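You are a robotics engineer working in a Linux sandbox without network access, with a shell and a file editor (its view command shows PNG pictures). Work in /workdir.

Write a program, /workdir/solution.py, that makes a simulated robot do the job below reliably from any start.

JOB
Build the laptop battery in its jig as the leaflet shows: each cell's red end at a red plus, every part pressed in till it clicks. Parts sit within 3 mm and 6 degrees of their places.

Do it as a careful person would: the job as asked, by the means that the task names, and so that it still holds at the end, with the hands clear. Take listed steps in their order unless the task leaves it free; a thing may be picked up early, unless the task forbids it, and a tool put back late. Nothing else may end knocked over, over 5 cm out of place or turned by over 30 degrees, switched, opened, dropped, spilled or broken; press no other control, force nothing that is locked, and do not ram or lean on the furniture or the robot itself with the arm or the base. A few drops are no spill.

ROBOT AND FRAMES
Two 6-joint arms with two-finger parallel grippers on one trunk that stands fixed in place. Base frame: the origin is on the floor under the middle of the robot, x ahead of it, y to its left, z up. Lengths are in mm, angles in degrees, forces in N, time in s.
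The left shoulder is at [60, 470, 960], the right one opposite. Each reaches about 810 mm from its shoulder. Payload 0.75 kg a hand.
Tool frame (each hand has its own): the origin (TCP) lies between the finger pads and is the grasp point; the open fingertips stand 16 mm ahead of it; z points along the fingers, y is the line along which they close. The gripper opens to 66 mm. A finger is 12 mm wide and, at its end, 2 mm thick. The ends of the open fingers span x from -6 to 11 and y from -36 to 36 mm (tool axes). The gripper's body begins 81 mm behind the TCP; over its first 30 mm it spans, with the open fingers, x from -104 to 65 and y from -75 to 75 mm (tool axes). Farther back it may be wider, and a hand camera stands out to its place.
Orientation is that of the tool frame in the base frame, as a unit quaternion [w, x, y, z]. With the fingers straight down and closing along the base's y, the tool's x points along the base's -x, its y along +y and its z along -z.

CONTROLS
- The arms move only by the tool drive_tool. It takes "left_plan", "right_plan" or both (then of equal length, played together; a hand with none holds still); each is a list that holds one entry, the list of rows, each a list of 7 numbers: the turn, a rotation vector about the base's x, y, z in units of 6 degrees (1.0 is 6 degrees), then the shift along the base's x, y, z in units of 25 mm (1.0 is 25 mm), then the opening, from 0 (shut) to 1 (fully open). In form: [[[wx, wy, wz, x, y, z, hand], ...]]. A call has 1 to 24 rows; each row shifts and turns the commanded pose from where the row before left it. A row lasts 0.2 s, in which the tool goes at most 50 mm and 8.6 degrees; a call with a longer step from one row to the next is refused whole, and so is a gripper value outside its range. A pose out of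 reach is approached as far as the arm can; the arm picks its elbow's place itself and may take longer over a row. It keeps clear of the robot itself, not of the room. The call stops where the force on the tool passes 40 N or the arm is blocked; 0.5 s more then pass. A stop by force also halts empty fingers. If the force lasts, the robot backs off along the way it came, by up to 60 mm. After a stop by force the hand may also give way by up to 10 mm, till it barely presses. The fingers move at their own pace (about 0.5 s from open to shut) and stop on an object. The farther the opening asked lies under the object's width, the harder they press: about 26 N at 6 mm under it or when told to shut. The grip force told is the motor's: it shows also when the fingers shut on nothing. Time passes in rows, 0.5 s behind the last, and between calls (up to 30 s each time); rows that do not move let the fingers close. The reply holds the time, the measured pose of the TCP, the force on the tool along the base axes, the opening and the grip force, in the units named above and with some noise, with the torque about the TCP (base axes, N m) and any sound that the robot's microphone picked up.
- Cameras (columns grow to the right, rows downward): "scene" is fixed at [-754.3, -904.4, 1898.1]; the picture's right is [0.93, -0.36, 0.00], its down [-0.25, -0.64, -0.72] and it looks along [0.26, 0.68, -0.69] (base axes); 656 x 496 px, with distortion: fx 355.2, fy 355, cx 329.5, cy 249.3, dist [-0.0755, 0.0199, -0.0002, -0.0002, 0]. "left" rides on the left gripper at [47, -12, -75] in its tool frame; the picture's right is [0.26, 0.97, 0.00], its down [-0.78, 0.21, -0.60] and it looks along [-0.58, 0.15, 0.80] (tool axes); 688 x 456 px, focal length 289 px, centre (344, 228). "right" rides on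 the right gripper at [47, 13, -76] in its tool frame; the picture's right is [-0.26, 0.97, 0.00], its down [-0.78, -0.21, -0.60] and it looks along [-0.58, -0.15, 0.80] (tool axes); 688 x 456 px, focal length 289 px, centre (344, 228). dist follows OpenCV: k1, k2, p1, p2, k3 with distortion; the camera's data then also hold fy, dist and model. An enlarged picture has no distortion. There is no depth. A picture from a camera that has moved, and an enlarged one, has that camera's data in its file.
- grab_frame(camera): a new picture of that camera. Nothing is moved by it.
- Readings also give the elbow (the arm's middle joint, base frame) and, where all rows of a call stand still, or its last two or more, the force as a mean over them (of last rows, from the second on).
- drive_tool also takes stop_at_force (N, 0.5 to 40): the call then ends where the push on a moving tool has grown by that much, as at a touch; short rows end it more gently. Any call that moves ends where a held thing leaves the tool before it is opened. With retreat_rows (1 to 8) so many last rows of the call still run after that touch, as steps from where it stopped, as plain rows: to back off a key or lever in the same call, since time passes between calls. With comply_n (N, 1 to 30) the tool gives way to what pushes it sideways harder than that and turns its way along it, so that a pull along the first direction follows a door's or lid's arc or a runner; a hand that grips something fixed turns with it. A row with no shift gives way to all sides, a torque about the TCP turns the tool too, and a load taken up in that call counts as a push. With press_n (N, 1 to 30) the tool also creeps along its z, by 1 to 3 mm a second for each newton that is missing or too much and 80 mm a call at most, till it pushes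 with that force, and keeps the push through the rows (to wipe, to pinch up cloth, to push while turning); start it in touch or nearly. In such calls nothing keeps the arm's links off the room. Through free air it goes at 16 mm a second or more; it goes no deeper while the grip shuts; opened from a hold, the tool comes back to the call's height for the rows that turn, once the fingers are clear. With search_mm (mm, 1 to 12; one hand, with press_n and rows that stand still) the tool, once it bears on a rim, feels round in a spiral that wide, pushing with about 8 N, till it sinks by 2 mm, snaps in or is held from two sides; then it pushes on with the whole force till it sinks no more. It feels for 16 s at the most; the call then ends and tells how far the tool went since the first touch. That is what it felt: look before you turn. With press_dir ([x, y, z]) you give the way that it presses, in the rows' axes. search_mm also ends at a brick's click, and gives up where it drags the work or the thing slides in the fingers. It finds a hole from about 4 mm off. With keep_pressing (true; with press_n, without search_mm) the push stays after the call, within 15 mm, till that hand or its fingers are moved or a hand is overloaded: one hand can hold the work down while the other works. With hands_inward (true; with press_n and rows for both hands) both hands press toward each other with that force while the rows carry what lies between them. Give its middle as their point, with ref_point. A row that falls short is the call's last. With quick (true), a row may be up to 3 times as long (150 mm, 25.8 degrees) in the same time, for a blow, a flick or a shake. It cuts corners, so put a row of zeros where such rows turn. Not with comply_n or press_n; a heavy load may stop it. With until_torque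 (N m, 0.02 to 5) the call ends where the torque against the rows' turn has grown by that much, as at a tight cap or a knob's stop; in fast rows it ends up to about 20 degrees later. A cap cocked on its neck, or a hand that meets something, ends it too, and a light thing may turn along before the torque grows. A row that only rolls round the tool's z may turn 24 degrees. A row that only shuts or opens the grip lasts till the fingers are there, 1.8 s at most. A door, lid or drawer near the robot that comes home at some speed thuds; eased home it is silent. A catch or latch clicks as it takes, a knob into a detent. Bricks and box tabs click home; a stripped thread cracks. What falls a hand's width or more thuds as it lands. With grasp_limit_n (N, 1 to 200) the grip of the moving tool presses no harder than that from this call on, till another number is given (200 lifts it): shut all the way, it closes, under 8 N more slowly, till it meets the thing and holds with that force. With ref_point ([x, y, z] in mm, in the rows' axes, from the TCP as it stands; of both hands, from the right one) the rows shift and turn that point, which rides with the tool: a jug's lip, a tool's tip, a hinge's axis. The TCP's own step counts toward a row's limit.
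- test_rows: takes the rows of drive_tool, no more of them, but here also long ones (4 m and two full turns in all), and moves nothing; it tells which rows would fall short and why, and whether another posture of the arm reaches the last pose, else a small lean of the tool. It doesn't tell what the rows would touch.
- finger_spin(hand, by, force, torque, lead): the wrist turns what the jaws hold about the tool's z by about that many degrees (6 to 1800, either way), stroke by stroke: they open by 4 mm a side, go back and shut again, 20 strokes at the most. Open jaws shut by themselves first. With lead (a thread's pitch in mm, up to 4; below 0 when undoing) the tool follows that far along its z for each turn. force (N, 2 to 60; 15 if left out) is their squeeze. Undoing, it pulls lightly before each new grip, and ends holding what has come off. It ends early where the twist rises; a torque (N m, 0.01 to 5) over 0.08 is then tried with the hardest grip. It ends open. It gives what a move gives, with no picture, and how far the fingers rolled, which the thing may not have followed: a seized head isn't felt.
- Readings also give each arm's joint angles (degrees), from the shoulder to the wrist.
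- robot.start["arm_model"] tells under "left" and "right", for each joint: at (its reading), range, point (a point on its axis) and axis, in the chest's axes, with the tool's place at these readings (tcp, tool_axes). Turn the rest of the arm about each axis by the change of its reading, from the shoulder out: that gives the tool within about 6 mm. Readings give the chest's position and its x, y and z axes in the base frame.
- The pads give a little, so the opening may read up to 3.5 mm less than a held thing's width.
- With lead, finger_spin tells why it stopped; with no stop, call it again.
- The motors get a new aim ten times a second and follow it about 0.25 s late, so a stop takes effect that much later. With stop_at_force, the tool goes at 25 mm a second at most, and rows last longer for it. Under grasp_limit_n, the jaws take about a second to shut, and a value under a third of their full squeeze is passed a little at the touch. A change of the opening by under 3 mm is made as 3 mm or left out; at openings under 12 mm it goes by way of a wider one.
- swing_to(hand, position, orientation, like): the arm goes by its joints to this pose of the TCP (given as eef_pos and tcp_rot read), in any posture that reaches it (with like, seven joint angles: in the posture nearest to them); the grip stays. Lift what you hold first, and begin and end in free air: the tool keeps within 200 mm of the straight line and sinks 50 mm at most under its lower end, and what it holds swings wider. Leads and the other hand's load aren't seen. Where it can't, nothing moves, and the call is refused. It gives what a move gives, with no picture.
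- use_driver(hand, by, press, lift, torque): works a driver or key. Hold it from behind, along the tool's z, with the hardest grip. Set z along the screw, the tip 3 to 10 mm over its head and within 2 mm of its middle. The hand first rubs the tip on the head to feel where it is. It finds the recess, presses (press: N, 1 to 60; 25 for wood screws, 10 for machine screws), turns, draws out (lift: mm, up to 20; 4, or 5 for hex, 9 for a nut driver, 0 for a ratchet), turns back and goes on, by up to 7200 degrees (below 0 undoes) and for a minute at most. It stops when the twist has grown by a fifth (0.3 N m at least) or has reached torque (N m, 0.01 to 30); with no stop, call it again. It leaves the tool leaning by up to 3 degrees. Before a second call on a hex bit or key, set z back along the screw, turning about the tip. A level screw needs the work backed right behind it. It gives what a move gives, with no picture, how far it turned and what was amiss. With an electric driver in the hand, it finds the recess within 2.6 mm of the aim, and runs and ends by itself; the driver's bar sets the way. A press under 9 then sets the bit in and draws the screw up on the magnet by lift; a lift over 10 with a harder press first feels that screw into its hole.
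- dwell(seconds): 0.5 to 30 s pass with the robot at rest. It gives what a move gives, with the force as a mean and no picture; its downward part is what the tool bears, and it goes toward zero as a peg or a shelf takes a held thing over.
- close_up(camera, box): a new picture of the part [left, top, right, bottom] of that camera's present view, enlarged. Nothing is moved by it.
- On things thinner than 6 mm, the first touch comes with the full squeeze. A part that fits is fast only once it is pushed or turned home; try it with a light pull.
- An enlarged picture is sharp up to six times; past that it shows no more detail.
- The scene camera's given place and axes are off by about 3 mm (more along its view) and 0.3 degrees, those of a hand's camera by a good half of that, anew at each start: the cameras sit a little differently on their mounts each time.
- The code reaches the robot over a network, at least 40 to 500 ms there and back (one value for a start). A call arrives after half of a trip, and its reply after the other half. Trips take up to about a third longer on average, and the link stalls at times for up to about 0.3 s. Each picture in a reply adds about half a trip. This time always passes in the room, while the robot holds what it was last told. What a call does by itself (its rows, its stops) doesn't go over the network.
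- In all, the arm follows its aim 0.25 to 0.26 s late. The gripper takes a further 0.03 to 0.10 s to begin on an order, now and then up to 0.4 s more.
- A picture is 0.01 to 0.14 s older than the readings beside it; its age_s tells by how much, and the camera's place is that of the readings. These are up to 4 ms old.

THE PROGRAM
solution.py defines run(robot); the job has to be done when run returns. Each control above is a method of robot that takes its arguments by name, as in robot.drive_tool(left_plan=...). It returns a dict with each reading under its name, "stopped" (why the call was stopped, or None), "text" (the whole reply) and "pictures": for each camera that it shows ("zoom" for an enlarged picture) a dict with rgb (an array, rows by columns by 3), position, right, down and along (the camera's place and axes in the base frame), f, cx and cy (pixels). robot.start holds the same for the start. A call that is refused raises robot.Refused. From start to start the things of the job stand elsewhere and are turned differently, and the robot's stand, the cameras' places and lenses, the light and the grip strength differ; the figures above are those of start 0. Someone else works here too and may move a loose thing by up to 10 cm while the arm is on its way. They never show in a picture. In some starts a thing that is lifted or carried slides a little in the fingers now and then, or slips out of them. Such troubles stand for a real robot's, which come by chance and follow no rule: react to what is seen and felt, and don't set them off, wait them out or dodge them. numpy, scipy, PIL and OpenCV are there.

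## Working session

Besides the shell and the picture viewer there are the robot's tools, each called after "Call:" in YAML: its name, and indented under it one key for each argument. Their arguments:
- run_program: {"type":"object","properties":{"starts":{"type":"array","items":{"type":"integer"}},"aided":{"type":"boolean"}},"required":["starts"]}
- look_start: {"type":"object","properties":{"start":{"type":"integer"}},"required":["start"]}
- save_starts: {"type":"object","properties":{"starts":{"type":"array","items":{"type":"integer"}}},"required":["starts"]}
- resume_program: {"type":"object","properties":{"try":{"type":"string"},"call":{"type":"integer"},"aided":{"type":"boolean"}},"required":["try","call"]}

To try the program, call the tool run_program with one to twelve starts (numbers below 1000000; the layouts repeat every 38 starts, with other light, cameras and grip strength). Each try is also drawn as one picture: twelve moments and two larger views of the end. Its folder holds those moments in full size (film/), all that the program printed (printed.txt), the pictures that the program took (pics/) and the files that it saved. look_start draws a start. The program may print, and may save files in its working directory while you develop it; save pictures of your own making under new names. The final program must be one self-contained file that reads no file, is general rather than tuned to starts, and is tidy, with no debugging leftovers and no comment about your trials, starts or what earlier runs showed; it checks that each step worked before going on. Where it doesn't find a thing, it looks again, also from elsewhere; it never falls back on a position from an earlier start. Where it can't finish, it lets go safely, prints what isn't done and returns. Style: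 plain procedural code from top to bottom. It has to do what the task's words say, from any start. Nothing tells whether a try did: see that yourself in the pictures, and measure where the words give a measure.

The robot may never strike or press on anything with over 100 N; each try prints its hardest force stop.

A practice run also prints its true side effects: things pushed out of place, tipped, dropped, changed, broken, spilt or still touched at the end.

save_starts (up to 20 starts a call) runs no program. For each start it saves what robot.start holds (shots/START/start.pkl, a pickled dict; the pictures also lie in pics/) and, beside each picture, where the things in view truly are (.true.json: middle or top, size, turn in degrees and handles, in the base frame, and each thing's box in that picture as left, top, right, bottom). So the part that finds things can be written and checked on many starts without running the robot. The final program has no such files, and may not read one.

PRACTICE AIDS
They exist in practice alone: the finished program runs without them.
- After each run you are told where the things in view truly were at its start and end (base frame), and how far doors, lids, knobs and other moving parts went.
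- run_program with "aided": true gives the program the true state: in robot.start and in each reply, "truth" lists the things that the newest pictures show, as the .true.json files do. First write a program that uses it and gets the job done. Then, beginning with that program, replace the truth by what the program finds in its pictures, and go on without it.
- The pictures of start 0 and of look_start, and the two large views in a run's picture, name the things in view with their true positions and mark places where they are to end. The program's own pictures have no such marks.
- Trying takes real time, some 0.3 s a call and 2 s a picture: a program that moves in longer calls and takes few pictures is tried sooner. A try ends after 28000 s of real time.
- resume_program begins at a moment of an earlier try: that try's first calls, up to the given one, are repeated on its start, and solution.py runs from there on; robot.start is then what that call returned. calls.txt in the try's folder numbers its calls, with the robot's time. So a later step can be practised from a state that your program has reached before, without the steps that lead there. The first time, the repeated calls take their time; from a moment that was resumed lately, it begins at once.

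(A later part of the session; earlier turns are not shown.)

```bash
cd /workdir && cat src/c_models.py src/d_vision.py
```

```text
# ---------------------------------------------------------------- the jig, the parts and the hand

def shell_solids():
    solids = [box((-28, 28), (-117, 117), (-1, 3), False), box((28, 31), (-15.9, 15.9), (0, 8)),
              prism([(28, 0), (25, 0), (25, 11), (26, 12), (28, 12)], 1, -104.8, 104.8),
              prism([(46, 0), (42.8, 0), (42.8, 8), (44, 9), (46, 9)], 1, -15.9, 15.9)]
    a, b = 6.0, 1.7
    plus = np.array([(a, b), (b, b), (b, a), (-b, a), (-b, b), (-a, b),
                     (-a, -b), (-b, -b), (-b, -a), (b, -a), (b, -b), (a, -b)])
    for x, y, _ in PLUSES:
        solids += [decal(plus + (x, y), 2, 3), decal(rectangle((x - b, x + b), (y + 44 - a, y + 44 + a)), 2, 3)]
    for y in ((-104.8, -37.9), (-33.1, 33.1), (37.9, 104.8)):
        solids.append(prism([(-28, 0), (-25, 0), (-25, 11), (-26, 12), (-28, 12)], 1, *y))
        solids += [prism([(x, 3), (x + 3, 3), (x + 3, 11), (x + 2, 12), (x + 1, 12), (x, 11)], 1, *y) for x in (-6, 16)]
    for s in (-1, 1):
        solids += [box((-28, 28), (s * 104.8, s * 117), (0, 12)), box((19, 25), (s * 60.4, s * 64), (3, 11)),
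                   prism([(s * 19, 0), (s * 15.9, 0), (s * 15.9, 8), (s * 17, 9), (s * 19, 9)], 0, 28, 46),
                   prism(circle(2.7, 16, (0, s * 111)), 2, 12, 17)]
    return solids


def fixture_solids():
    """The board with the jig's corner blocks, the cells' cradles and the holders."""
    solids = [box((-105, 194.5), (-319.7, 319.7), (-8, 0))]
    for s in (-1, 1):
        solids += [box((-56, -24), (y + s * 2.4, y + s * 10.4), (0, 5.5)) for y in (-175, -225)]
        solids.append(box((45 + s * 2.9, 45 + s * 10.9), (-267, -183), (0, 5.5)))
        for t in (-1, 1):
            solids += [box((t * 10, t * 37), (s * 118.5, s * 127), (0, 8)),
                       box((t * 29.6, t * 37), (s * 95, s * 118.5), (0, 8))]
            solids += [box((x + s * 7.1, x + s * 11.9), (y + t * 20, y + t * 28), (0, 2.8))
                       for x in (-50, 0, 50) for y in (180, 270)]
    return solids


def finger_solids(width):
    """The two fingers in the tool's frame, with only those edges that stand out against the background."""
    solids = []
    for s in (-1, 1):
        tip = ring(rectangle((-1.5, 8.6), (width / 2, width / 2 + 1)), 2, TIP)
        root = ring(rectangle((-24.1, 22), (width / 2 + 6, width / 2 + 28.2)), 2, -49.5)
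        wedge = loft(tip * (1, s, 1), root * (1, s, 1))
        wedge["edges"] = wedge["edges"][[0, 1, 2, 8, 10]]
        y = s * (width / 2 + 6), s * (width / 2 + 24)
        solids += [wedge, prism(circle(10.5, 10, (18.3, -52.5)), 1, *y, False), box((-26, 26), y, (-81, -49.5), False)]
    return solids


PLUSES = np.array([(x, y - 22, 3) for x in (-15.5, 6.5) for y in (-71, 0, 71)])
SHELL, FIXTURES = shell_solids(), fixture_solids()
OUTLINE = [box((-28, 28), (-117, 117), (-1, 12), False), box((28, 46), (-19, 19), (-1, 9), False)]
TABLE = [box((-700, 700), (-900, 900), (-60, -8), False)]
BODY = [box((-28, 28), (-75, 75), (-120, -81), False), box((28, 66), (-28, 28), (-110, -69), False),
        box((-106, -28), (-40, 40), (-160, -88), False), box((-42, 42), (-42, 42), (-240, -120), False)]
STAND = [box((-250, 145), (-640, 640), (790, 885), False), box((0, 135), (400, 540), (880, 1010), False),
         box((0, 135), (-540, -400), (880, 1010), False), box((700, 900), (-900, 900), (700, 1060), False)]

GREEN, RED, ORANGE, BLUE, LIGHT, DARK, GROUND, OTHER, COVERED = range(9)
BOARD_COLOUR = np.array([0.815, 1, 1.1])


def dots(colour, xs, ys, zs, normal):
    """Points of one colour on a face, each with the face's normal."""
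    return [(x, y, z, *normal, colour) for x in xs for y in ys for z in zs]


def halo(x, y, z):
    """Points just outside a box of these half sizes, where the ground should show."""
    along = np.linspace(-0.8, 0.8, 4) * y
    return [dot for s in (-1, 1) for dot in (dots(GROUND, [s * (x + 6)], along, [0], (s, 0, 0))
                                             + dots(GROUND, [0], along, [s * (z + 6)], (0, 0, s))
                                             + dots(GROUND, [-x / 2, x / 2], [s * (y + 7)], [0], (0, s, 0)))]


def part_kinds():
    """Each part in its own frame, long along y: its shape, its colours, and the print that tells its way round.

    A grip is: closing axis, middle and half sizes of what is pinched, places along y, depths of the fingertips.
    "same" lists the turns that leave a part as it is. "rim" is the height over its seat at which it is free of
    the shell and all that is in it, "drop" the greatest height from which it should be let go, and "proud" the
    height at which it rests until it is pressed. A part that fits closely lengthwise goes in with one end lower
    than the other by "tuck"."""
    round_, half_turn = circle(9, 24), euler("Z", [[0], [180]])
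    cell = {"solids": [prism(round_, 1, -32.3, -22.4), prism(round_, 1, -22.4, 32.3)], "half": (9, 32.5, 9),
            "paint": [dot for x, z in round_[::2] for colour, ys in ((RED, (-30, -25)), (GREEN, (-19, -4, 12, 29)))
                      for dot in dots(colour, [x], ys, [z], (x / 9, 0, z / 9))],
            "key": GREEN, "rolls": (0,), "same": euler("Y", np.arange(0, 360, 15)[:, None]),
            "rim": 18, "drop": 7, "tuck": 8,
            "grips": [(0, (0, 0, 0), (9, 30, 2.5), (-20, -13, -6, 0, 6, 13, 20), (-2, -0.5, 1, 2.5, 4))]}
    plate = {"solids": [prism([(-2, -9), (2, -9), (2, 5.5), (1.2, 9.2), (-1.2, 9.2), (-2, 5.5)], 1, -20.1, 20.1)],
             "half": (2, 22, 9), "paint": dots(ORANGE, [0], range(-18, 19, 6), [9], UP), "key": ORANGE,
             "rolls": (0, 90), "same": half_turn, "rim": 18, "drop": 4,
             "grips": [(0, (0, 0, -1), (2, 20, 8), (-10, -5, 0, 5, 10), (-8, -6, -4, -2.5, 0, 3)),
                       (1, (0, 0, 0), (2, 21, 9), (0,), (-2, -0.5, 1)),
                       (2, (0, 0, 0), (2, 20, 9), (-10, 0, 10), (-2, -0.5, 1))]}
    controller = {"solids": [box((-0.8, 0.8), (-60, 60), (-9, 9))]
                  + [box((-2.2, 2.2), (y - 6, y + 6), (-7, 7)) for y in (-32, 0, 32)], "half": (2.5, 60, 9),
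                  "paint": [], "key": BLUE, "rolls": (90, 0), "same": half_turn, "rim": 9, "drop": 4, "tuck": 12,
                  "print": ((-0.8, 44.3, 2), (0, 3.2, 0), (0, 0, 3.2), (-1, 0, 0)), "flip": frame(euler("X", 180)),
                  "grips": [(2, (0, 0, 0), (1.5, 60, 9), range(-48, 49, 12), (-2.2, -1.2, -0.2, 0.8, 1.6, 2.2, 4))]
                  + [(0, (0, y, 0), (2.5, 6, 7), (-3, 0, 3), (-6, -4.5, -3, -1.5, 1, 4)) for y in (-32, 0, 32)]}
    connector = {"solids": [box((-5.4, 5.4), (-15.4, 15.4), (-8.4, 8.4))], "half": (5.5, 15.5, 8.5), "paint": [],
                 "key": LIGHT, "rolls": (90, 0), "same": half_turn, "rim": 18, "drop": 2,
                 "print": ((0, 0, 8.5), (0, 11, 0), (3, 0, 0), UP), "flip": frame(euler("Y", 180)),
                 "grips": [(axis, (0, 0, 0), (5.5, 15.5, 8.5), (0,) if axis == 1 else (-9, 0, 9), np.arange(-6, 5, 1.5))
                           for axis in range(3)]}
    lid = {"solids": [box((-27.9, 27.9), (-116.9, 116.9), (-6.5, 6.5)), decal(rectangle((-22, 22), (-75, 75)), 2, 6.5)],
           "half": (28, 117, 6.5), "key": DARK, "rolls": (0, 180),
           "paint": dots(DARK, (-22, 0, 22), (-110, -83, 83, 110), [6.5], UP)
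           + dots(LIGHT, (-18, 18), (-68, -40, -15, 10), [6.5], UP) + dots(LIGHT, [0], (-15, 71), [6.5], UP)
           + dots(DARK, (-22, 22), range(-110, 111, 22), [-6.5], -UP),
           "print": ((-15.5, 45, 6.5), (0, 22, 0), (2.5, 0, 0), UP), "flip": frame(euler("Z", 180)),
           "rim": 10, "drop": 3, "proud": 2,
           "grips": [(0, (0, 0, 0), (28, 117, 6.5), range(-60, 61, 15), (-1, 1, 3, 4.5))]}
    for s in (-1, 1):
        plate["solids"] += [box((-2, 2), (s * 20.1, s * 22), (-9, -0.8)),
                            decal(rectangle((-16.2, 16.2), (-7, 5.2)), 0, s * 2, s)]
        plate["paint"] += (dots(ORANGE, [s * 2], range(-18, 19, 6), [7.2], (s, 0, 0))
                           + dots(ORANGE, [s * 2], (-19, 19), (-3, 2), (s, 0, 0)))
        controller["paint"] += (dots(BLUE, [0], range(-50, 51, 20), [s * 9], (0, 0, s))
                                + dots(BLUE, [s * 0.8], (-56, -46, -21, -11, 11, 21, 46, 56), (-6, 6), (s, 0, 0))
                                + dots(DARK, [s * 2.2], (-35, -29, -3, 3, 29, 35), (-3, 3), (s, 0, 0)))
        connector["paint"] += (dots(LIGHT, [s * 5.5], (-12, -4, 4, 12), (-5.5, 0, 5.5), (s, 0, 0))
                               + dots(LIGHT, (-2.5, 2.5), (-13.8, -7, 0, 7, 13.8), [s * 8.5], (0, 0, s)))
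    kinds = {"cell": cell, "plate": plate, "controller": controller, "connector": connector, "lid": lid}
    for kind in kinds.values():
        kind["paint"] = np.array(kind["paint"] + halo(*kind["half"]), float)
        kind["half"] = np.array(kind["half"], float)
        kind["same"] = frame(kind.get("same", [np.eye(3)]))
    return kinds


KINDS = part_kinds()
STEPS = ([("controller", frame(p=(21.4, 0, 12))), ("connector", frame(p=(36.7, 0, 11.5)))]
         + [("plate", frame(euler("Z", 90), (-4.5, y, 12))) for y in (-35.5, 35.5)]
         + [("cell", frame(p=(x, y, 12))) for x in (6.5, -15.5) for y in (-71, 0, 71)]
         + [("lid", frame(p=(0, 0, 18.5)))])
COUNTS = {"lid": 1, "cell": 6, "plate": 2, "controller": 1, "connector": 1}      # the plainest to see first


# ---------------------------------------------------------------- fitting models to pictures

def project(view, X):
    d = apply(inv(view["T"]), X)
    return view["c"] + view["f"] * d[..., :2] / np.maximum(d[..., 2:], 1e-3)


def rays(view, uv):
    uv = (np.asarray(uv, float) - view["c"]) / view["f"]
    return np.concatenate([uv, np.ones(uv.shape[:-1] + (1,))], -1) @ view["T"][:3, :3].T


def on_level(view, uv, z):
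    d, eye = rays(view, uv), view["T"][:3, 3]
    return eye + d * ((z - eye[2]) / np.minimum(d[..., 2], -1e-3))[..., None]


def visible(view, X, solids=()):
    """Which points lie in the picture, hidden neither by the solids nor by what covers the view."""
    uv, eye = project(view, X), view["T"][:3, 3]
    ok = (uv > 3).all(1) & (uv < 2 * view["c"] - 4).all(1) & ((X - eye) @ view["T"][:3, 2] > 20)
    ok[ok] = ~hidden(X[ok], eye, view["covers"], 0.3)
    ok[ok] = ~hidden(X[ok], eye, solids)
    return ok


def edge_points(solids, view, step):
    """Points along the edges of the solids that the view shows, with their directions."""
    e = np.vstack([s["edges"] for s in solids])
    eye = view["T"][:3, 3]
    to_eye = unit(eye - e[:, :2].mean(1))
    f1, f2 = (e[:, 2] * to_eye).sum(1), (e[:, 3] * to_eye).sum(1)
    bend = (e[:, 2] * e[:, 3]).sum(1)
    e = e[np.where((bend > 0.9) & (bend < 0.99999), f1 * f2 < 0, np.maximum(f1, f2) > 0.03)]
    span = e[:, 1] - e[:, 0]
    length, along = np.linalg.norm(span, axis=1), unit(span)
    foot = e[:, 0] + along * np.clip(((eye - e[:, 0]) * along).sum(1), 0, length)[:, None]
    count = np.clip(np.round(length * view["f"] / np.linalg.norm(foot - eye, axis=1) / step), 1, 80).astype(int)
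    which = np.repeat(np.arange(len(e)), count)
    share = (np.arange(count.sum()) - (np.cumsum(count) - count)[which] + 0.5) / count[which]
    X = e[which, 0] + span[which] * share[:, None]
    ok = visible(view, X, solids)
    return X[ok], along[which[ok]]


def edge_normals(view, X, along):
    uv = project(view, X)
    t = unit(project(view, X + 0.1 * along) - uv)
    return uv, np.c_[-t[:, 1], t[:, 0]]


def edge_distances(view):
    """For six directions, each pixel's distance from the nearest edge that runs that way."""
    if "distances" not in view["kept"]:
        smooth = cv2.GaussianBlur(view["tone"], (0, 0), 0.6)
        gx, gy = cv2.Sobel(smooth, -1, 1, 0), cv2.Sobel(smooth, -1, 0, 1)
        channel = (gx ** 2 + gy ** 2).argmax(2)[..., None]
        gx, gy = (np.take_along_axis(g, channel, 2)[..., 0] * 25 for g in (gx, gy))
        edges = cv2.Canny(gx.astype(np.int16), gy.astype(np.int16), 30, 55, L2gradient=True) > 0
        angle = np.arctan2(gy, gx)
        masks = [edges & (np.abs(np.sin(angle - k * np.pi / 6)) < 0.42) for k in range(6)]
        view["kept"]["distances"] = np.stack([cv2.distanceTransform((~m).astype(np.uint8), cv2.DIST_L2, 3)
                                              for m in masks]).clip(0, 99).astype(np.float16)
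    return view["kept"]["distances"]


def edge_candidates(view, uv, normal, reach, most=4):
    """For each point the offsets along its normal of the strongest colour steps, and how strong they are."""
    offsets = np.arange(-reach - 2, reach + 3)
    tangent = np.c_[normal[:, 1], -normal[:, 0]]
    profile = 0
    for aside in (-2, -1, 0, 1, 2):
        at = ((uv + aside * tangent)[:, None] + normal[:, None] * offsets[:, None]).astype(np.float32)
        profile = profile + cv2.remap(view["tone"], at, None, cv2.INTER_LINEAR, borderMode=cv2.BORDER_REPLICATE) / 5
    g = np.linalg.norm(profile[:, 2:] - profile[:, :-2], axis=2)
    before, here, after = g[:, :-2], g[:, 1:-1], g[:, 2:]
    peak = np.where((here >= before) & (here > after), here, 0)
    best = np.argsort(-peak, 1)[:, :most]
    fine = 0.5 * (before - after) / np.minimum(before - 2 * here + after, -1e-6)
    strength = np.take_along_axis(peak, best, 1) ** 2
    return best - reach + np.clip(np.take_along_axis(fine, best, 1), -0.5, 0.5), strength / (strength + 1.0)


def scatter_search(solids, views, cov, tries):
    """Of many small moves drawn at random, the one that lays the solids' edges best on the pictures' edges."""
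    rng = np.random.default_rng(0)
    spread = np.linalg.cholesky(cov).T
    parents, sets = np.zeros((1, 6)), []

    def pixels(view, X, d):
        P = apply((inv(view["T"]) @ pose_of(d)), X).astype(np.float32)
        return P[..., :2] * (np.float32(view["f"]) / np.maximum(P[..., 2:], 1)) + view["c"].astype(np.float32)

    for view in views:
        X, along = edge_points(solids, view, 6.0)
        some = rng.permutation(len(X))[:300 // len(views)]
        if len(some) > 8:
            normal = edge_normals(view, X[some], along[some])[1]
            way = np.round(np.arctan2(normal[:, 1], normal[:, 0]) * 6 / np.pi).astype(int) % 6
            wander = np.linalg.norm(pixels(view, X[some], spread) - pixels(view, X[some], parents), axis=0).mean()
            sets.append((view, X[some], way, edge_distances(view), wander))
    for share in (1.0, 0.4, 0.18, 0.08) if sets else ():
        draws = parents[rng.integers(len(parents), size=tries)] + rng.normal(size=(tries, 6)) * share
        draws[:len(parents)] = parents
        score = -0.004 * (draws ** 2).sum(1)
        for view, X, way, distance, wander in sets:
            uv = np.round(pixels(view, X, draws @ spread)).astype(np.int32)
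            h, w = distance.shape[1:]
            inside = (uv >= 0).all(2) & (uv[..., 0] < w) & (uv[..., 1] < h)
            miss = distance[way, uv[..., 1].clip(0, h - 1), uv[..., 0].clip(0, w - 1)].astype(np.float32)
            width = max(1.2, 0.3 * share * wander)
            score += np.where(inside, 1 / (1 + (miss / width) ** 2), 0.2).mean(1) / len(sets)
        parents = draws[np.argsort(-score)[:max(3, int(40 * share))]]
    return parents[0] @ spread


def seen_in(view, T):
    """The same view, told in the frame T."""
    back = inv(T)
    return {**view, "T": back @ view["T"], "covers": moved(view["covers"], back)}


def fit(solids, views, T, cov, tries=800):
    """Fit a model's pose to the pictures, starting from T, which is in doubt by cov in the model's own frame.

    Tells the pose, its covariance, the share of the visible edges that were found and how many points were tried."""
    views = [seen_in(view, T) for view in views]
    d = scatter_search(solids, views, cov, tries) if tries else np.zeros(6)
    prior = np.linalg.inv(cov)
    share, seen, A = 0.0, 0, prior
    for reach, widths in ((7, (3, 2.5, 2)), (5, (2, 1.5, 1.2)), (3, (1.2, 1, 0.9, 0.9))):
        posed, rows = moved(solids, pose_of(d)), []
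        for view in views:
            X, along = edge_points(posed, view, 5.0)
            if len(X):
                uv, normal = edge_normals(view, X, along)
                G = np.stack([((project(view, X + 0.01 * e) - uv) * normal).sum(1) / 0.01 for e in np.eye(3)], 1)
                rows.append((np.c_[np.cross(X - d[3:], G), G], *edge_candidates(view, uv, normal, reach)))
        if not rows:
            break
        J, offset, strength = (np.vstack(part) for part in zip(*rows))
        step = np.zeros(6)
        for width in widths:
            weight = strength * np.exp(-0.5 * ((offset - (J @ step)[:, None]) / width) ** 2)
            weight /= weight.sum(1, keepdims=True) + 0.1
            A = 0.15 * (J.T * weight.sum(1)) @ J + prior
            step = np.linalg.solve(A, 0.15 * J.T @ (weight * offset).sum(1) - prior @ d)
        d = np.r_[turn_of(turn(step[:3]) @ turn(d[:3])), d[3:] + step[3:]]
        close = np.abs(offset - (J @ step)[:, None]) < 1.2
        share, seen = float(((strength * close).max(1) > 0.15).mean()), len(J)
    return {"T": T @ pose_of(d), "cov": np.linalg.inv(A), "share": share, "seen": seen, "surprise": d @ prior @ d}
```

```bash
cd /workdir && cat src/e_look.py
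```

```text
# ---------------------------------------------------------------- getting about

DOWN = euler("Y", 180)


def placed(parts):
    return [solid for part in parts for solid in moved(KINDS[part["kind"]]["solids"], part["T"])]


def load_solids(arm):
    """What the hand holds, in the tool's frame."""
    return moved(KINDS[arm["holds"]["kind"]]["solids"], arm["grasp"]) if arm["holds"] else []


def link_solids(arm, q):
    """The upper arm and the forearm."""
    T = base_pose(arm)
    axes = link_axes(arm, q + arm["errors"][6:12])[0][:2]
    joints = arm["shoulder"] + np.cumsum(np.vstack([np.zeros(3), axes * arm["lengths"][:2, None]]), 0)
    side = unit(np.cross(*axes))
    rings = [circle(55, 4) @ (side, np.cross(side, axis)) for axis in axes]
    return moved([loft(a + r, b + r, False) for a, b, r in zip(joints, joints[1:], rings)], T)


def arm_solids(arm):
    return moved(finger_solids(arm["width"]) + BODY, tool_pose(arm)) + link_solids(arm, arm["q"])


def lying(arm):
    """The parts whose places are known and that are in no hand."""
    return [part for part in arm["parts"] if part is not arm["holds"] and part is not arm["other"]["holds"]]


def scenery(arm, but=None):
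    stand = moved(STAND, base_pose(arm))
    return TABLE + FIXTURES + SHELL + stand + placed(part for part in lying(arm) if part is not but)


def surroundings(arm):
    """All that the hand must keep clear of."""
    other = arm["other"]
    return scenery(arm) + arm_solids(other) + moved(load_solids(other), tool_pose(other))


def hand_points(arm):
    return np.vstack([skin(finger_solids(arm["width"]) + load_solids(arm), 9), skin(BODY, 24)])


def travel(robot, arm, goal):
    """Go through free air to the joint angles goal, by a raised or drawn-back way if the direct one is not clear.

    Tells whether the hand got there."""
    points, around, ends = hand_points(arm), surroundings(arm), np.array([arm["q"], goal])
    end_poses = tool_pose(arm, ends)
    end_room = clearance(apply(end_poses, points), around, 25).min(1)
    best = None
    for back, rise in itertools.product((0, 70, 140), (0, 3, 6, 10, 15, 22, 30)):
        drawn = np.clip(joints_for(arm, backed(end_poses, back)), arm["low"], arm["high"]) if back else ends
        corners = np.vstack([ends[0], drawn[0], drawn - (0, rise, 0, 0, 0, 0), drawn[1], goal])
        path = np.vstack([np.linspace(a, b, 2 + int(np.abs(b - a) @ (9, 9, 8, 4, 4, 4) / 36))[1:]
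                          for a, b in zip(corners, corners[1:]) if np.any(a != b)] or [goal])
        poses = tool_pose(arm, path)
        room = clearance(apply(poses, points), around, 25).min(1)
        from_ends = np.linalg.norm(poses[:, None, :3, 3] - end_poses[:, :3, 3], axis=2)
        lack = (np.minimum((end_room - 1 + 0.15 * from_ends).min(1), 22) - room).max()
        if best is None or lack < best[0]:
            best = lack, room.min(), path
        if lack <= 0:
            break
    trace("travel", arm, best, end_room, back, rise)
    if best[1] < min(end_room[0] - 2, max(end_room[1], 1) - 2, 6):
        return False
    follow(robot, arm, best[2])
    return gap(tool_pose(arm), end_poses[1])[0] < 15


def park(robot, arm):
    side = np.sign(arm["shoulder"][1])
    goal = backward(arm, frame(DOWN, arm["shoulder"] + (260, 20 * side, 20)))
    if np.abs(arm["q"] - goal)[:3].max() > 6:
        goal[5] = arm["q"][5].clip(-90, 90)
        travel(robot, arm, goal)


# ---------------------------------------------------------------- looking

def camera_pose(arm, q=None, errors=None):
    return tool_pose(arm, q, errors) @ arm["mount"]


def view_of(picture, T, covers, gains=(1, 1, 1)):
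    tone = cv2.GaussianBlur(np.sqrt(picture["rgb"] * np.float32(gains) + 8), (0, 0), 0.6)
    return {"rgb": picture["rgb"], "tone": tone, "f": picture["f"], "c": np.array([picture["cx"], picture["cy"]]),
            "T": T, "covers": covers, "kept": {}}


def measure_mount(arm, picture):
    """Find from the fingers in a picture how the camera truly sits on the hand."""
    u, _, v = np.linalg.svd(np.array([picture["right"], picture["down"], picture["along"]]).T)
    given = inv(forward(arm, arm["q"])) @ frame(u @ v, picture["position"])
    fingers = moved(finger_solids(arm["width"]), inv(given))
    found = fit(fingers, [view_of(picture, np.eye(4), [])], np.eye(4), doubt(0.15, 1.8))
    trace("mount", arm, found)
    if found["share"] >= arm.get("mount_share", 0):
        arm["mount"], arm["mount_share"] = given @ inv(found["T"]), found["share"]
    arm["lens"] = {"f": picture["f"], "c": np.array([picture["cx"], picture["cy"]])}


def take_view(robot, arm):
    """A new picture from the hand's camera, placed where the arm believes the camera to be."""
    reply = robot.grab_frame(camera=arm["hand"])
    listen(arm, reply)
    keep = np.exp(-np.abs(arm["q"] - arm["seen_at"]).sum() / 50)
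    fading = np.r_[np.ones(12), np.full(6, keep)]
    arm["errors"], arm["doubt"] = arm["errors"] * fading, arm["doubt"] * np.outer(fading, fading)
    arm["doubt"][12:, 12:] += (1.02 - keep ** 2) * DRIFT
    arm["seen_at"] = arm["q"]
    return placed_view(arm, view_of(reply["pictures"][arm["hand"]], None, [], arm["gains"]))


def placed_view(arm, view):
    own = moved(finger_solids(arm["width"]), tool_pose(arm))
    return {**view, "T": camera_pose(arm), "covers": own + arm_solids(arm["other"]), "q": arm["q"]}


def sway(arm):
    """How each of the arm's errors moves the scene before its camera."""
    nudged = camera_pose(arm, errors=arm["errors"] + 1e-4 * np.eye(18))
    return numbers_of(camera_pose(arm) @ inv(nudged)).T / 1e-4


def learn(arm, found):
    """Correct the arm's errors by where a picture shows the jig."""
    truly = inv(found["T"]) @ camera_pose(arm)
    before, P = arm["errors"], arm["doubt"]
    for _ in range(3):
        H = sway(arm)
        C = H @ P @ H.T
        K = P @ H.T @ np.linalg.inv(C)
        arm["errors"] = before + K @ (numbers_of(camera_pose(arm) @ inv(truly)) + H @ (arm["errors"] - before))
    arm["doubt"] = P - K @ (C - found["cov"]) @ K.T


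def look(robot, arm):
    """Take a picture and sharpen the arm's knowledge of its place by the jig and the board in it."""
    view = take_view(robot, arm)
    H = sway(arm)
    cov = H @ arm["doubt"] @ H.T
    covered = {**view, "covers": view["covers"] + placed(arm["parts"])}
    found = fit(SHELL + FIXTURES, [covered], np.eye(4), cov, 800 if cov[3:, 3:].trace() > 4 else 0)
    trace("look", arm, view, found)
    if found["seen"] > 40 and found["share"] > 0.5 and found["surprise"] < 45:
        learn(arm, found)
    carry(arm)
    return placed_view(arm, view)


def find_jig(arm, view):
    """The first fix, from the six red pluses in the shell. Tells whether it was found."""
    r, g, b = np.moveaxis(view["rgb"].astype(float), 2, 0)
    _, _, stats, centres = cv2.connectedComponentsWithStats(((r > 1.6 * g + 10) & (r > 1.6 * b + 10)).astype(np.uint8))
    spots = on_level(view, centres[(stats[:, 4] > 5) & (stats[:, 4] < 400)], 3)
    guesses = {}
    for a in spots:
        for c in spots:
            d = c - a
            if abs(np.linalg.norm(d) - 71) < 11 and d[1] > abs(d[0]):
                R = euler("Z", np.degrees(np.arctan2(-d[0], d[1])))
                for plus in PLUSES:
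                    T = frame(R, a - R @ plus)
                    miss = np.linalg.norm(apply(T, PLUSES)[:, None] - spots, axis=2).min(1)
                    guesses[tuple(np.round(T[:2, 3] / 12))] = (np.clip(1 - miss / 12, 0, 1).sum(), T)
    best = sorted((guess for guess in guesses.values() if guess[0] > 2.5), key=lambda guess: -guess[0])[:3]
    fits = [fit(SHELL + FIXTURES, [view], T, doubt((3, 3, 1.5), (2, 3, 9)), 2500) for _, T in best]
    found = max(fits, key=lambda f: f["share"], default=None)
    trace("jig", arm, view, found)
    if not found or found["share"] < 0.55 or found["seen"] < 200:
        return False
    learn(arm, found)
    balance(arm, placed_view(arm, view))
    return True


def balance(arm, view):
    """Take the camera's colour cast out of its further pictures, by the colour that the board has in this one."""
    X = np.array([(x, y, 0.5) for x in range(-95, 186, 10) for y in range(-300, 301, 10)])
    u, v = project(view, X[visible(view, X, FIXTURES + OUTLINE)]).astype(int).T
    seen = view["rgb"][v, u] + 4.0
    seen = seen[seen.max(1) < 255]
    if len(seen) > 50:
        arm["gains"] = BOARD_COLOUR / np.median(seen / seen[:, 1:2], 0)


def look_pose(arm, points, distances, avoid=(), face=UP, leans=(0, 18, 36)):
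    """Joint angles near the present ones from which the camera sees these points well, or None.

    The line of sight keeps away from those of the views in avoid, and shows a face with this normal or its back."""
    points = np.array(points, float).reshape(-1, 3)
    middle = points.mean(0)
    ways = [(way, lean) for lean in leans for way in range(0, 360 if lean else 1, 45)]
    tilts = turn(np.array([np.radians(lean) * euler("Z", way)[0] for way, lean in ways]))
    R = (tilts[:, None] @ euler("Z", np.arange(0, 360, 20)[:, None]) @ DOWN).reshape(-1, 3, 3)
    eye = {**arm["lens"], "T": arm["mount"]}
    aims = unit(rays(eye, eye["c"] * [(1, 0.3), (1, 0.5)]))
    T = np.concatenate([frame(R, middle - R @ (arm["mount"][:3, 3] + far * aim)) for far in distances for aim in aims])
    q = joints_for(arm, T)
    sight = unit(middle - apply(T, arm["mount"][:3, 3]))
    cost = strain(arm, q) + np.abs(q - arm["q"]) @ (1, 1, 1, 0.6, 0.6, 0.5) / 200 + 2 * (1 + sight[:, 2])
    cost += np.repeat(np.arange(len(distances)), 2 * len(R)) * 0.4 + 12 * np.clip(0.52 - np.abs(sight @ face), 0, 1)
    for view in avoid:
        apart = np.degrees(np.arccos(np.clip(sight @ unit(middle - view["T"][:3, 3]), -1, 1)))
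        cost += 3 * np.clip(1 - apart / 32, 0, 1)
    T, q, cost = (a[np.isfinite(cost)] for a in (T, q, cost))
    if not len(q):
        return None
    eye["covers"] = finger_solids(arm["width"]) + load_solids(arm)
    rough = (points[None] + np.vstack([np.eye(3)[:2], -np.eye(3)[:2]])[:, None] * 7).reshape(-1, 3)
    cost += 6 * (1 - visible(eye, apply(inv(T), rough).reshape(-1, 3)).reshape(len(T), -1).mean(1))
    hand, around, other = hand_points(arm), surroundings(arm), arm_solids(arm["other"])
    for i in np.argsort(cost)[:150]:
        blocked = hidden(points, apply(T[i], arm["mount"][:3, 3]), other).mean()
        if blocked < 0.3 and clearance(apply(T[i], hand), around, 20).min() > 16:
            return q[i]
    return None


def look_at(robot, arm, points, distances, avoid=(), face=UP):
    """A view of these points by this arm, or None if it cannot get one."""
    park(robot, arm["other"])
    q = look_pose(arm, points, distances, avoid, face)
    if q is None:
        return None
    if arm["opening"] < WIDEST:
        set_fingers(robot, arm, WIDEST)
    return look(robot, arm) if travel(robot, arm, q) else None


def look_from_nearer(robot, arms, points, distances, avoid=(), face=UP):
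    """A view of these points by the nearer arm, else by the other one."""
    for arm in sorted(arms, key=lambda arm: reach_to(arm, np.mean(points, 0))):
        view = look_at(robot, arm, points, distances, avoid, face)
        if view:
            return view
    return None


def get_bearings(robot, arm):
    """Find the jig, and learn the arm's errors from views of it from several sides. Tells whether it was found."""
    park(robot, arm["other"])
    for x, y in ((0, 0), (0, 110), (0, -110), (60, 0), (-60, 0), (60, 150), (60, -150), (-60, 150), (-60, -150)):
        q = look_pose(arm, PLUSES + (x, y, 0), (300, 260), leans=(0, 15))
        if q is not None and travel(robot, arm, q):
            measure_mount(arm, robot.grab_frame(camera=arm["hand"])["pictures"][arm["hand"]])
            if find_jig(arm, take_view(robot, arm)):
                break
    else:
        return False
    if arm["other"]["doubt"][3, 3] > 1000:
        arm["other"]["errors"][:6] = arm["errors"][:6]
    views = []
    for y, far in ((0, 230), (60, 180), (-60, 180), (0, 190)):
        view = look_at(robot, arm, PLUSES * (1, 0.5, 1) + (0, y, 0), (far, far + 50), views[-2:])
        if view:
            views.append(view)
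            note_parts(arm, views)
    return True
```

```bash
cd /workdir && cat src/f_find.py
```

```text
# ---------------------------------------------------------------- finding the parts

def on_board(X, margin=0):
    return (np.abs(X[..., 0] - 45) < 150 + margin) & (np.abs(X[..., 1]) < 320 + margin)


def ground_level(X):
    return np.where(on_board(X), 0.0, -8.0)


def colours(view):
    """Each pixel's kind of colour, with what the hands and the jig account for marked as covered.

    The sheen on a cell has the colour of the mat, so it counts as green only where the board hides the mat."""
    if "colours" not in view["kept"]:
        h, w = view["tone"].shape[:2]
        X = on_level(view, np.stack(np.meshgrid(np.arange(1.5, w, 4), np.arange(1.5, h, 4)), -1), 0).reshape(-1, 3)
        near = np.abs(X[:, :2]).max(1) < 330

        def pixels(mask):
            return cv2.resize(mask.astype(np.uint8).reshape(-(-h // 4), -1), (w, h)) > 0

        def shade(solids, where):
            mask = np.zeros(len(X), bool)
            mask[where] = hidden(X[where], view["T"][:3, 3], solids, 1.0)
            return pixels(mask)

        r, g, b = np.moveaxis(view["tone"] ** 2 - 4, 2, 0)
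        r, b = r / g, b / g
        green = (b < 0.92) & (r < np.where(pixels(on_board(X, -8)), 0.88, 0.67))
        grey = (np.abs(r - 1.03) < 0.12) & (b > 0.78) & (b < 1.08)
        orange = np.where(g > 210, (r > 0.94) & (b < 0.79), (r > 1.05) & (b < 0.74))
        kinds = np.select([green, (r > 1.5) & (b > 0.68), orange, (r + b > 2.12) & (b > 1.12) & (b > r),
                           grey & (g > 135), grey, r < 0.91], range(7), OTHER)
        kinds[(kinds == DARK) & shade(OUTLINE, near) | (kinds == LIGHT) & shade(FIXTURES[1:], near)] = COVERED
        kinds[shade(view["covers"], slice(None))] = COVERED
        view["kept"]["colours"] = np.pad(kinds.astype(np.uint8), 1, constant_values=COVERED)
    return view["kept"]["colours"]


def paint_match(kind, views, T):
    """For poses T of a part: how well the pictures show its colours (-1 to 1), and what share of them is in view."""
    paint = KINDS[kind]["paint"]
    wanted = paint[:, 6].astype(int)
    marks = np.eye(9) * 2 - 1
    marks[:, COVERED] = marks[:LIGHT, LIGHT] = marks[:, OTHER] = marks[LIGHT, DARK] = marks[GROUND, :GROUND] = 0
    marks[GROUND, KINDS[kind]["key"]] = -1
    X, normals = apply(T, paint[:, :3]), paint[:, 3:6] @ np.swapaxes(T[..., :3, :3], -1, -2)
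    total, count, facing_any, shown_any = 0, 3, False, False
    for view in views:
        picture = colours(view)
        uv = np.round(project(view, X) + 1).clip(0, np.array(picture.shape[::-1]) - 1).astype(int)
        seen = picture[uv[..., 1], uv[..., 0]]
        slant = (normals * unit(view["T"][:3, 3] - X)).sum(-1)
        weight = np.where(wanted == GROUND, 0.6 * (np.abs(slant) < 0.55), np.clip(2 * slant - 0.4, 0, 1))
        total = total + (weight * marks[wanted, seen]).sum(-1)
        count = count + (weight * np.where(seen == COVERED, 0.15, 1)).sum(-1)
        facing_any, shown_any = facing_any | (weight > 0.5), shown_any | (weight > 0.3) & (seen != COVERED)
    return total / count, (shown_any & facing_any).sum(-1) / np.maximum(facing_any.sum(-1), 1)


def rest_poses(kind, roll, places, floor=-8.0):
    """Poses of a part that lies rolled this way at places (x, y, heading): flat, or tipped over the board's edge."""
    size = np.abs(euler("Y", roll)) @ KINDS[kind]["half"] * (0.01 if kind == "cell" else 1, 1, 1)
    feet = np.array([(x, y, 0) for x in (-1, 0, 1) for y in np.linspace(-1, 1, 7)]) * size
    steps = np.linspace(-1, 1, 9)
    slopes = np.array([(x, y, 0) for x in steps for y in steps]) * np.minimum(8 / size, 0.6)
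    heading = euler("Z", places[:, 2:])
    ground = np.maximum(ground_level(apply(frame(heading, places), feet)), floor)
    heights = (ground[:, None] - slopes @ feet.T).max(2) + 0.2 * np.abs(slopes).sum(1)
    tilt = turn(np.arctan(np.cross(slopes[heights.argmin(1)], UP)))
    return frame(heading @ tilt @ euler("Y", roll), np.c_[places[:, :2], heights.min(1) + size[2]])


def rough_pose(kind, views, spot, roll, floor):
    """The pose near a spot, lying rolled this way, at which a part's colours match the pictures best."""
    rng = np.random.default_rng(0)
    reach = 0.6 * KINDS[kind]["half"][1] + 4
    best = np.array([(*spot[:2], 0)])
    for share in (1, 0.25, 0.12, 0.06, 0.04):
        tries = 1500 if share == 1 else 500
        places = best[rng.integers(len(best), size=tries)]
        slides = rng.normal(size=(tries, 1)) * reach * (rng.random((tries, 1)) < 0.4)
        places = places + euler("Z", places[:, 2:])[:, :, 1] * slides + np.outer(rng.random(tries) < 0.2, (0, 0, 180))
        places = np.vstack([best, places + rng.normal(size=(tries, 3)) * share * (reach, reach, 120 * share ** 0.3)])
        T = rest_poses(kind, roll, places, floor)
        score = paint_match(kind, views, T)[0]
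        order = np.argsort(-score)
        best = places[order[:12]]
    return score[order[0]], T[order[0]]


def fit_part(kind, views, T, cov, beside=(), tries=600):
    """Fit a part's edges to the pictures and judge the result by its edges and its colours."""
    around = FIXTURES + SHELL + placed(beside)
    near = [s for s in around
            if np.abs(s["corners"].mean(0) - T[:3, 3]).max() < np.ptp(s["corners"], axis=0).max() + 140]
    if kind == "cell":
        cov = cov * np.outer(*[(1, 0.01, 1, 1, 1, 1)] * 2)
    found = fit(KINDS[kind]["solids"], [{**v, "covers": v["covers"] + near} for v in views], T, cov, tries)
    found["paint"], found["shown"] = paint_match(kind, views, found["T"])
    enough = 0.72 if kind == "connector" else 0.55
    found["good"] = found["paint"] > 0.4 and found["share"] > enough and found["seen"] > 20
    return found


def merit(found):
    return found["share"] + found["paint"] / 2


def identify(kind, views, spot, beside):
    """The best fit of a part of this kind near a spot, however it lies there, on the table or on something."""
    raised = clearance(np.array([(*spot[:2], 4)]), OUTLINE + placed(beside))[0] < 4
    guesses = [rough_pose(kind, views, spot, roll, floor)
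               for roll in KINDS[kind]["rolls"] for floor in ((3, 12, 20) if raised else (-8,))]
    guesses.sort(key=lambda guess: -guess[0])
    fits = []
    for score, T in guesses[:3]:
        if score > max(0.25, guesses[0][0] - 0.25):
            found = fit_part(kind, views, T, doubt((4, 9, 4), 2.5), beside)
            fits.append(fit_part(kind, views, found["T"], doubt((4, 9, 4), 2.5), beside))
    return max(fits, key=merit, default=None)


def print_evidence(kind, views, T, beside):
    """Above zero if the views show print where it belongs on a part that lies at T, below zero if it is blank there."""
    middle, long, short, normal = (np.array(a, float) for a in KINDS[kind]["print"])
    u, v = np.meshgrid(*(np.linspace(-1, 1, int(4 * np.linalg.norm(a))) for a in (long, short)))
    shading = np.stack([np.ones_like(u), u, v, u * u, u * v, v * v], -1).reshape(-1, 6)
    around, evidence = FIXTURES + TABLE + SHELL + placed(beside), 0.0
    for pose in T @ KINDS[kind]["same"]:
        X = apply(pose, middle + u[..., None] * long + v[..., None] * short)
        for view in views:
            sight = view["T"][:3, 3] - X.mean((0, 1))
            if (unit(sight) @ pose[:3, :3] @ normal > 0.33 and np.linalg.norm(sight) < 320
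                    and visible(view, X[::3, ::3].reshape(-1, 3), around).mean() > 0.9):
                uv = project(view, X).astype(np.float32)
                tone = cv2.remap(view["tone"][..., 0], uv, None, cv2.INTER_LINEAR).ravel()
                grain = np.abs(tone - shading @ np.linalg.lstsq(shading, tone, rcond=None)[0]).mean() / tone.mean()
                trace("grain", kind, grain)
                evidence += np.clip(np.log(grain / 0.013 + 1e-6), -1, 2)
    return evidence


def way_round(part, views, beside):
    """Above zero if the print on a part bears out its pose, below zero if the part lies the other way round."""
    kind = KINDS[part["kind"]]
    if "print" not in kind:
        return np.inf
    return np.subtract(*(print_evidence(part["kind"], views, T, beside) for T in (part["T"], part["T"] @ kind["flip"])))


def in_zone(arm, X):
    """Which points lie over that part of the table on which the arms work."""
    x, y, _ = np.moveaxis(apply(inv(base_pose(arm)), X), -1, 0)
    return (x > 230) & (x < 690) & (np.abs(y) < 620) & (np.abs(X[..., 1]) < 540)


def well_seen(view, X):
    sight = X - view["T"][:3, 3]
    far = np.linalg.norm(sight, axis=1)
    return (far < 480) & (-sight[:, 2] > 0.5 * far)


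def spots_of(arm, kind, view):
    """Places on the table where a picture shows a patch of a part's main colour, the largest first."""
    half = np.sort(KINDS[kind]["half"])
    mask = cv2.morphologyEx((colours(view) == KINDS[kind]["key"]).astype(np.uint8), cv2.MORPH_OPEN, np.ones((2, 2)))
    _, _, stats, centres = cv2.connectedComponentsWithStats(mask)
    X = on_level(view, centres[1:] - 1, 6)
    area = stats[1:, 4] * ((X - view["T"][:3, 3]) @ view["T"][:3, 2] / view["f"]) ** 2 / (4 * half[1] * half[2])
    ok = (area > 0.05) & (area < 3.5) & well_seen(view, X) & in_zone(arm, X)
    return X[ok][np.argsort(-area[ok])]


def missing(parts):
    return [kind for kind, count in COUNTS.items() if sum(part["kind"] == kind for part in parts) < count]


def forget(parts, part):
    parts[:] = [each for each in parts if each is not part]


def note_parts(arm, views, false=(), thorough=False):
    """Bring the list of parts up to date with the last of these views. Tells the places that deserve a closer look.

    A part is not listed again at a place where one in false was, and a plainer kind displaces a less plain one. The
    shell's gleam has the connector's colour, so only a thorough search looks for that in the shell."""
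    parts, view, hints = arm["parts"], views[-1], []
    for part in lying(arm):
        paint, shown = paint_match(part["kind"], [view], part["T"])
        if not part["seated"] and paint < 0 and shown > 0.8 and well_seen(view, part["T"][None, :3, 3])[0]:
            trace("gone", part, paint)
            forget(parts, part)
    for kind in missing(parts):
        half, plainer = KINDS[kind]["half"], list(COUNTS)[:list(COUNTS).index(kind) + 1]
        spots = spots_of(arm, kind, view)
        if kind == "connector" and not thorough:
            spots = spots[clearance(spots, OUTLINE) > 8]
        for spot in spots[:8]:
            known = placed([part for part in parts if part["seated"] or part["kind"] in plainer]
                           + [part for part in false if part["kind"] == kind])
            if kind not in missing(parts) or clearance(spot[None], known)[0] < 3:
                continue
            earlier = [v for v in views[:-1] if visible(v, spot[None] + UP * 4)[0] and well_seen(v, spot[None])[0]]
            found = identify(kind, earlier[-2:] + [view], spot, parts)
            trace("spot", kind, spot, found)
            if not found or found["paint"] < 0.3 or found["share"] < 0.4 and found["seen"] > 20:
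                continue
            if not in_zone(arm, found["T"][:3, 3]) or np.linalg.norm(found["T"][:3, 3] - spot) > half[1] + 25:
                continue
            core = apply(found["T"], np.outer(np.linspace(-0.9, 0.9, 15), (0, half[1], 0)))
            free = clearance(core, FIXTURES[1:] + known).min() > 0.4 * half.min()
            if found["good"] and found["shown"] > 0.8 and free:
                new = {"kind": kind, "T": found["T"], "cov": None, "proof": 0.0, "pushed": False, "seated": False}
                for part in lying(arm):
                    if not part["seated"] and clearance(np.r_[part["T"][:2, 3], found["T"][2, 3]], placed([new])) < 0:
                        forget(parts, part)
                parts.append(new)
            else:
                hints.append((kind, found["T"][:3, 3]))
    return hints


def loose(parts, kind):
    return [part for part in parts if part["kind"] == kind and not part["seated"]]


def others(arm, part):
    return [each for each in arm["parts"] if each is not part]


def misfit(part, seat):
    """How far the ends or the top of a part lie from where they would be in this seat."""
    kind = KINDS[part["kind"]]
    marks = kind["half"] * np.array([(0, -1, 0), (0, 1, 0), (0, 0, 1)])
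    return np.linalg.norm(apply(part["T"] @ kind["same"], marks) - apply(seat, marks), axis=2).max(1).min()


def search(robot, arms, kind, near, false):
    """Look over the table, outward from a place, for the missing parts; once more and closer for one of this kind."""
    arm, parts = arms[0], arms[0]["parts"]
    grid = np.array([(x, y, 5) for x in range(-220, 331, 55) for y in range(-495, 496, 55)], float)
    square = np.array([(x, y, 0) for x in (-1, 1) for y in (-1, 1)])
    for far in (270, 190):
        targets, hints, followed, views, last = grid[in_zone(arm, grid)], [], [], [], near
        while missing(parts) and (hints or len(targets)):
            if hints:
                name, spot = hints.pop(0)
                if name not in missing(parts) or any(np.linalg.norm(spot - done) < 30 for done in followed):
                    continue
                followed.append(spot)
                size = KINDS[name]["half"][1]
                view = look_from_nearer(robot, arms, spot + square * 0.7 * size, np.add((150, 210), size), views[-1:])
            else:
                i = np.argmin(np.linalg.norm(targets - near, axis=1) + np.linalg.norm(targets - last, axis=1))
                last, group = targets[i], targets[np.linalg.norm(targets - targets[i], axis=1) < far / 3]
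                targets = np.delete(targets, i, axis=0)
                view = look_from_nearer(robot, arms, group, (far, far + 60))
            trace("search", arm, view, len(targets))
            if view:
                views = views[-4:] + [view]
                hints += note_parts(arm, views, false, far < 200)
                shown = visible(view, (targets[:, None] + square * 30).reshape(-1, 3)).reshape(-1, 4).all(1)
                targets = targets[~(shown & well_seen(view, targets))]
        if loose(parts, kind):
            return
        false = ()


def inspect(robot, arms, part, seat):
    """Look at a part closely from several sides to learn just how it lies. One that is not there leaves the list."""
    name, kind, arm = part["kind"], KINDS[part["kind"]], arms[0]
    views, beside, length = [], others(arm, part), kind["half"][1]
    part["cov"] = None
    while len(views) < (3 if part["cov"] is None else 5):
        face = part["T"][:3, :3] @ kind["print"][3] if "print" in kind else UP
        points = apply(part["T"], np.outer((-1, 0, 1), (0, length, 0)))
        view = look_from_nearer(robot, arms, points, np.add((135, 170, 230), 0.6 * length), views, face)
        if not view:
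            break
        views.append(view)
        found = fit_part(name, views[-3:], part["T"], doubt(3, 2), beside)
        if not found["good"] or found["share"] < 0.78:
            anew = identify(name, views[-3:], part["T"][:3, 3], beside)
            found = anew if anew and merit(anew) > merit(found) else found
        trace("seen", arm, view, found, part)
        if not found["good"] or clearance(found["T"][:3, 3], placed(beside)) < 0:
            if found["paint"] < 0 and found["shown"] > 0.7:
                break
            continue
        part["T"], part["cov"] = found["T"], found["cov"]
        part["proof"] = way_round(part, views, beside)
        trace("evidence", part["proof"])
        if part["proof"] < (-1.5 if misfit(part, seat) < 3 else 0):
            part["T"], part["proof"] = part["T"] @ kind["flip"], -part["proof"]
        if misfit(part, seat) < 3 or len(views) > 1 and part["proof"] > 1.5:
            break
    if part["cov"] is None:
        forget(arm["parts"], part)
    for count in range(len(views)):
        note_parts(arm, views[:count + 1])


def in_seat(robot, arms, part, seat, clicked):
    """Whether a close look shows a part in the seat it was laid in. After a click it need only not show it empty."""
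    kind = KINDS[part["kind"]]
    if misfit(part, seat) > 4:
        return False
    points = apply(seat, np.outer((-1, 0, 1), (0, kind["half"][1], 0)))
    view = look_from_nearer(robot, arms, points, np.add((135, 170, 230), 0.6 * kind["half"][1]))
    if not view:
        return clicked
    found = fit_part(part["kind"], [view], part["T"], doubt(1, 0.8), others(arms[0], part))
    trace("seen", arms[0], view, found, part)
    if clicked:
        return found["paint"] > -0.1 or found["shown"] < 0.3
    if found["good"] and found["share"] > 0.75:
        part["T"] = found["T"]
        return True
    return False


def find_part(robot, arms, kind, seat, near):
    """The loose part of this kind that lies nearest to a place, exactly known, or None if none can be found."""
    parts, false = arms[0]["parts"], []
    for _ in range(8):
        if kind in missing(parts):
            search(robot, arms, kind, near, false)
        part = min(loose(parts, kind), key=lambda part: np.linalg.norm(part["T"][:3, 3] - near), default=None)
        if part is None or part["cov"] is not None:
            return part
        inspect(robot, arms, part, seat)
        near = part["T"][:3, 3]
        if part["cov"] is None:
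            false.append(part)
        elif any(part is each for each in parts):
            return part
    return None
```

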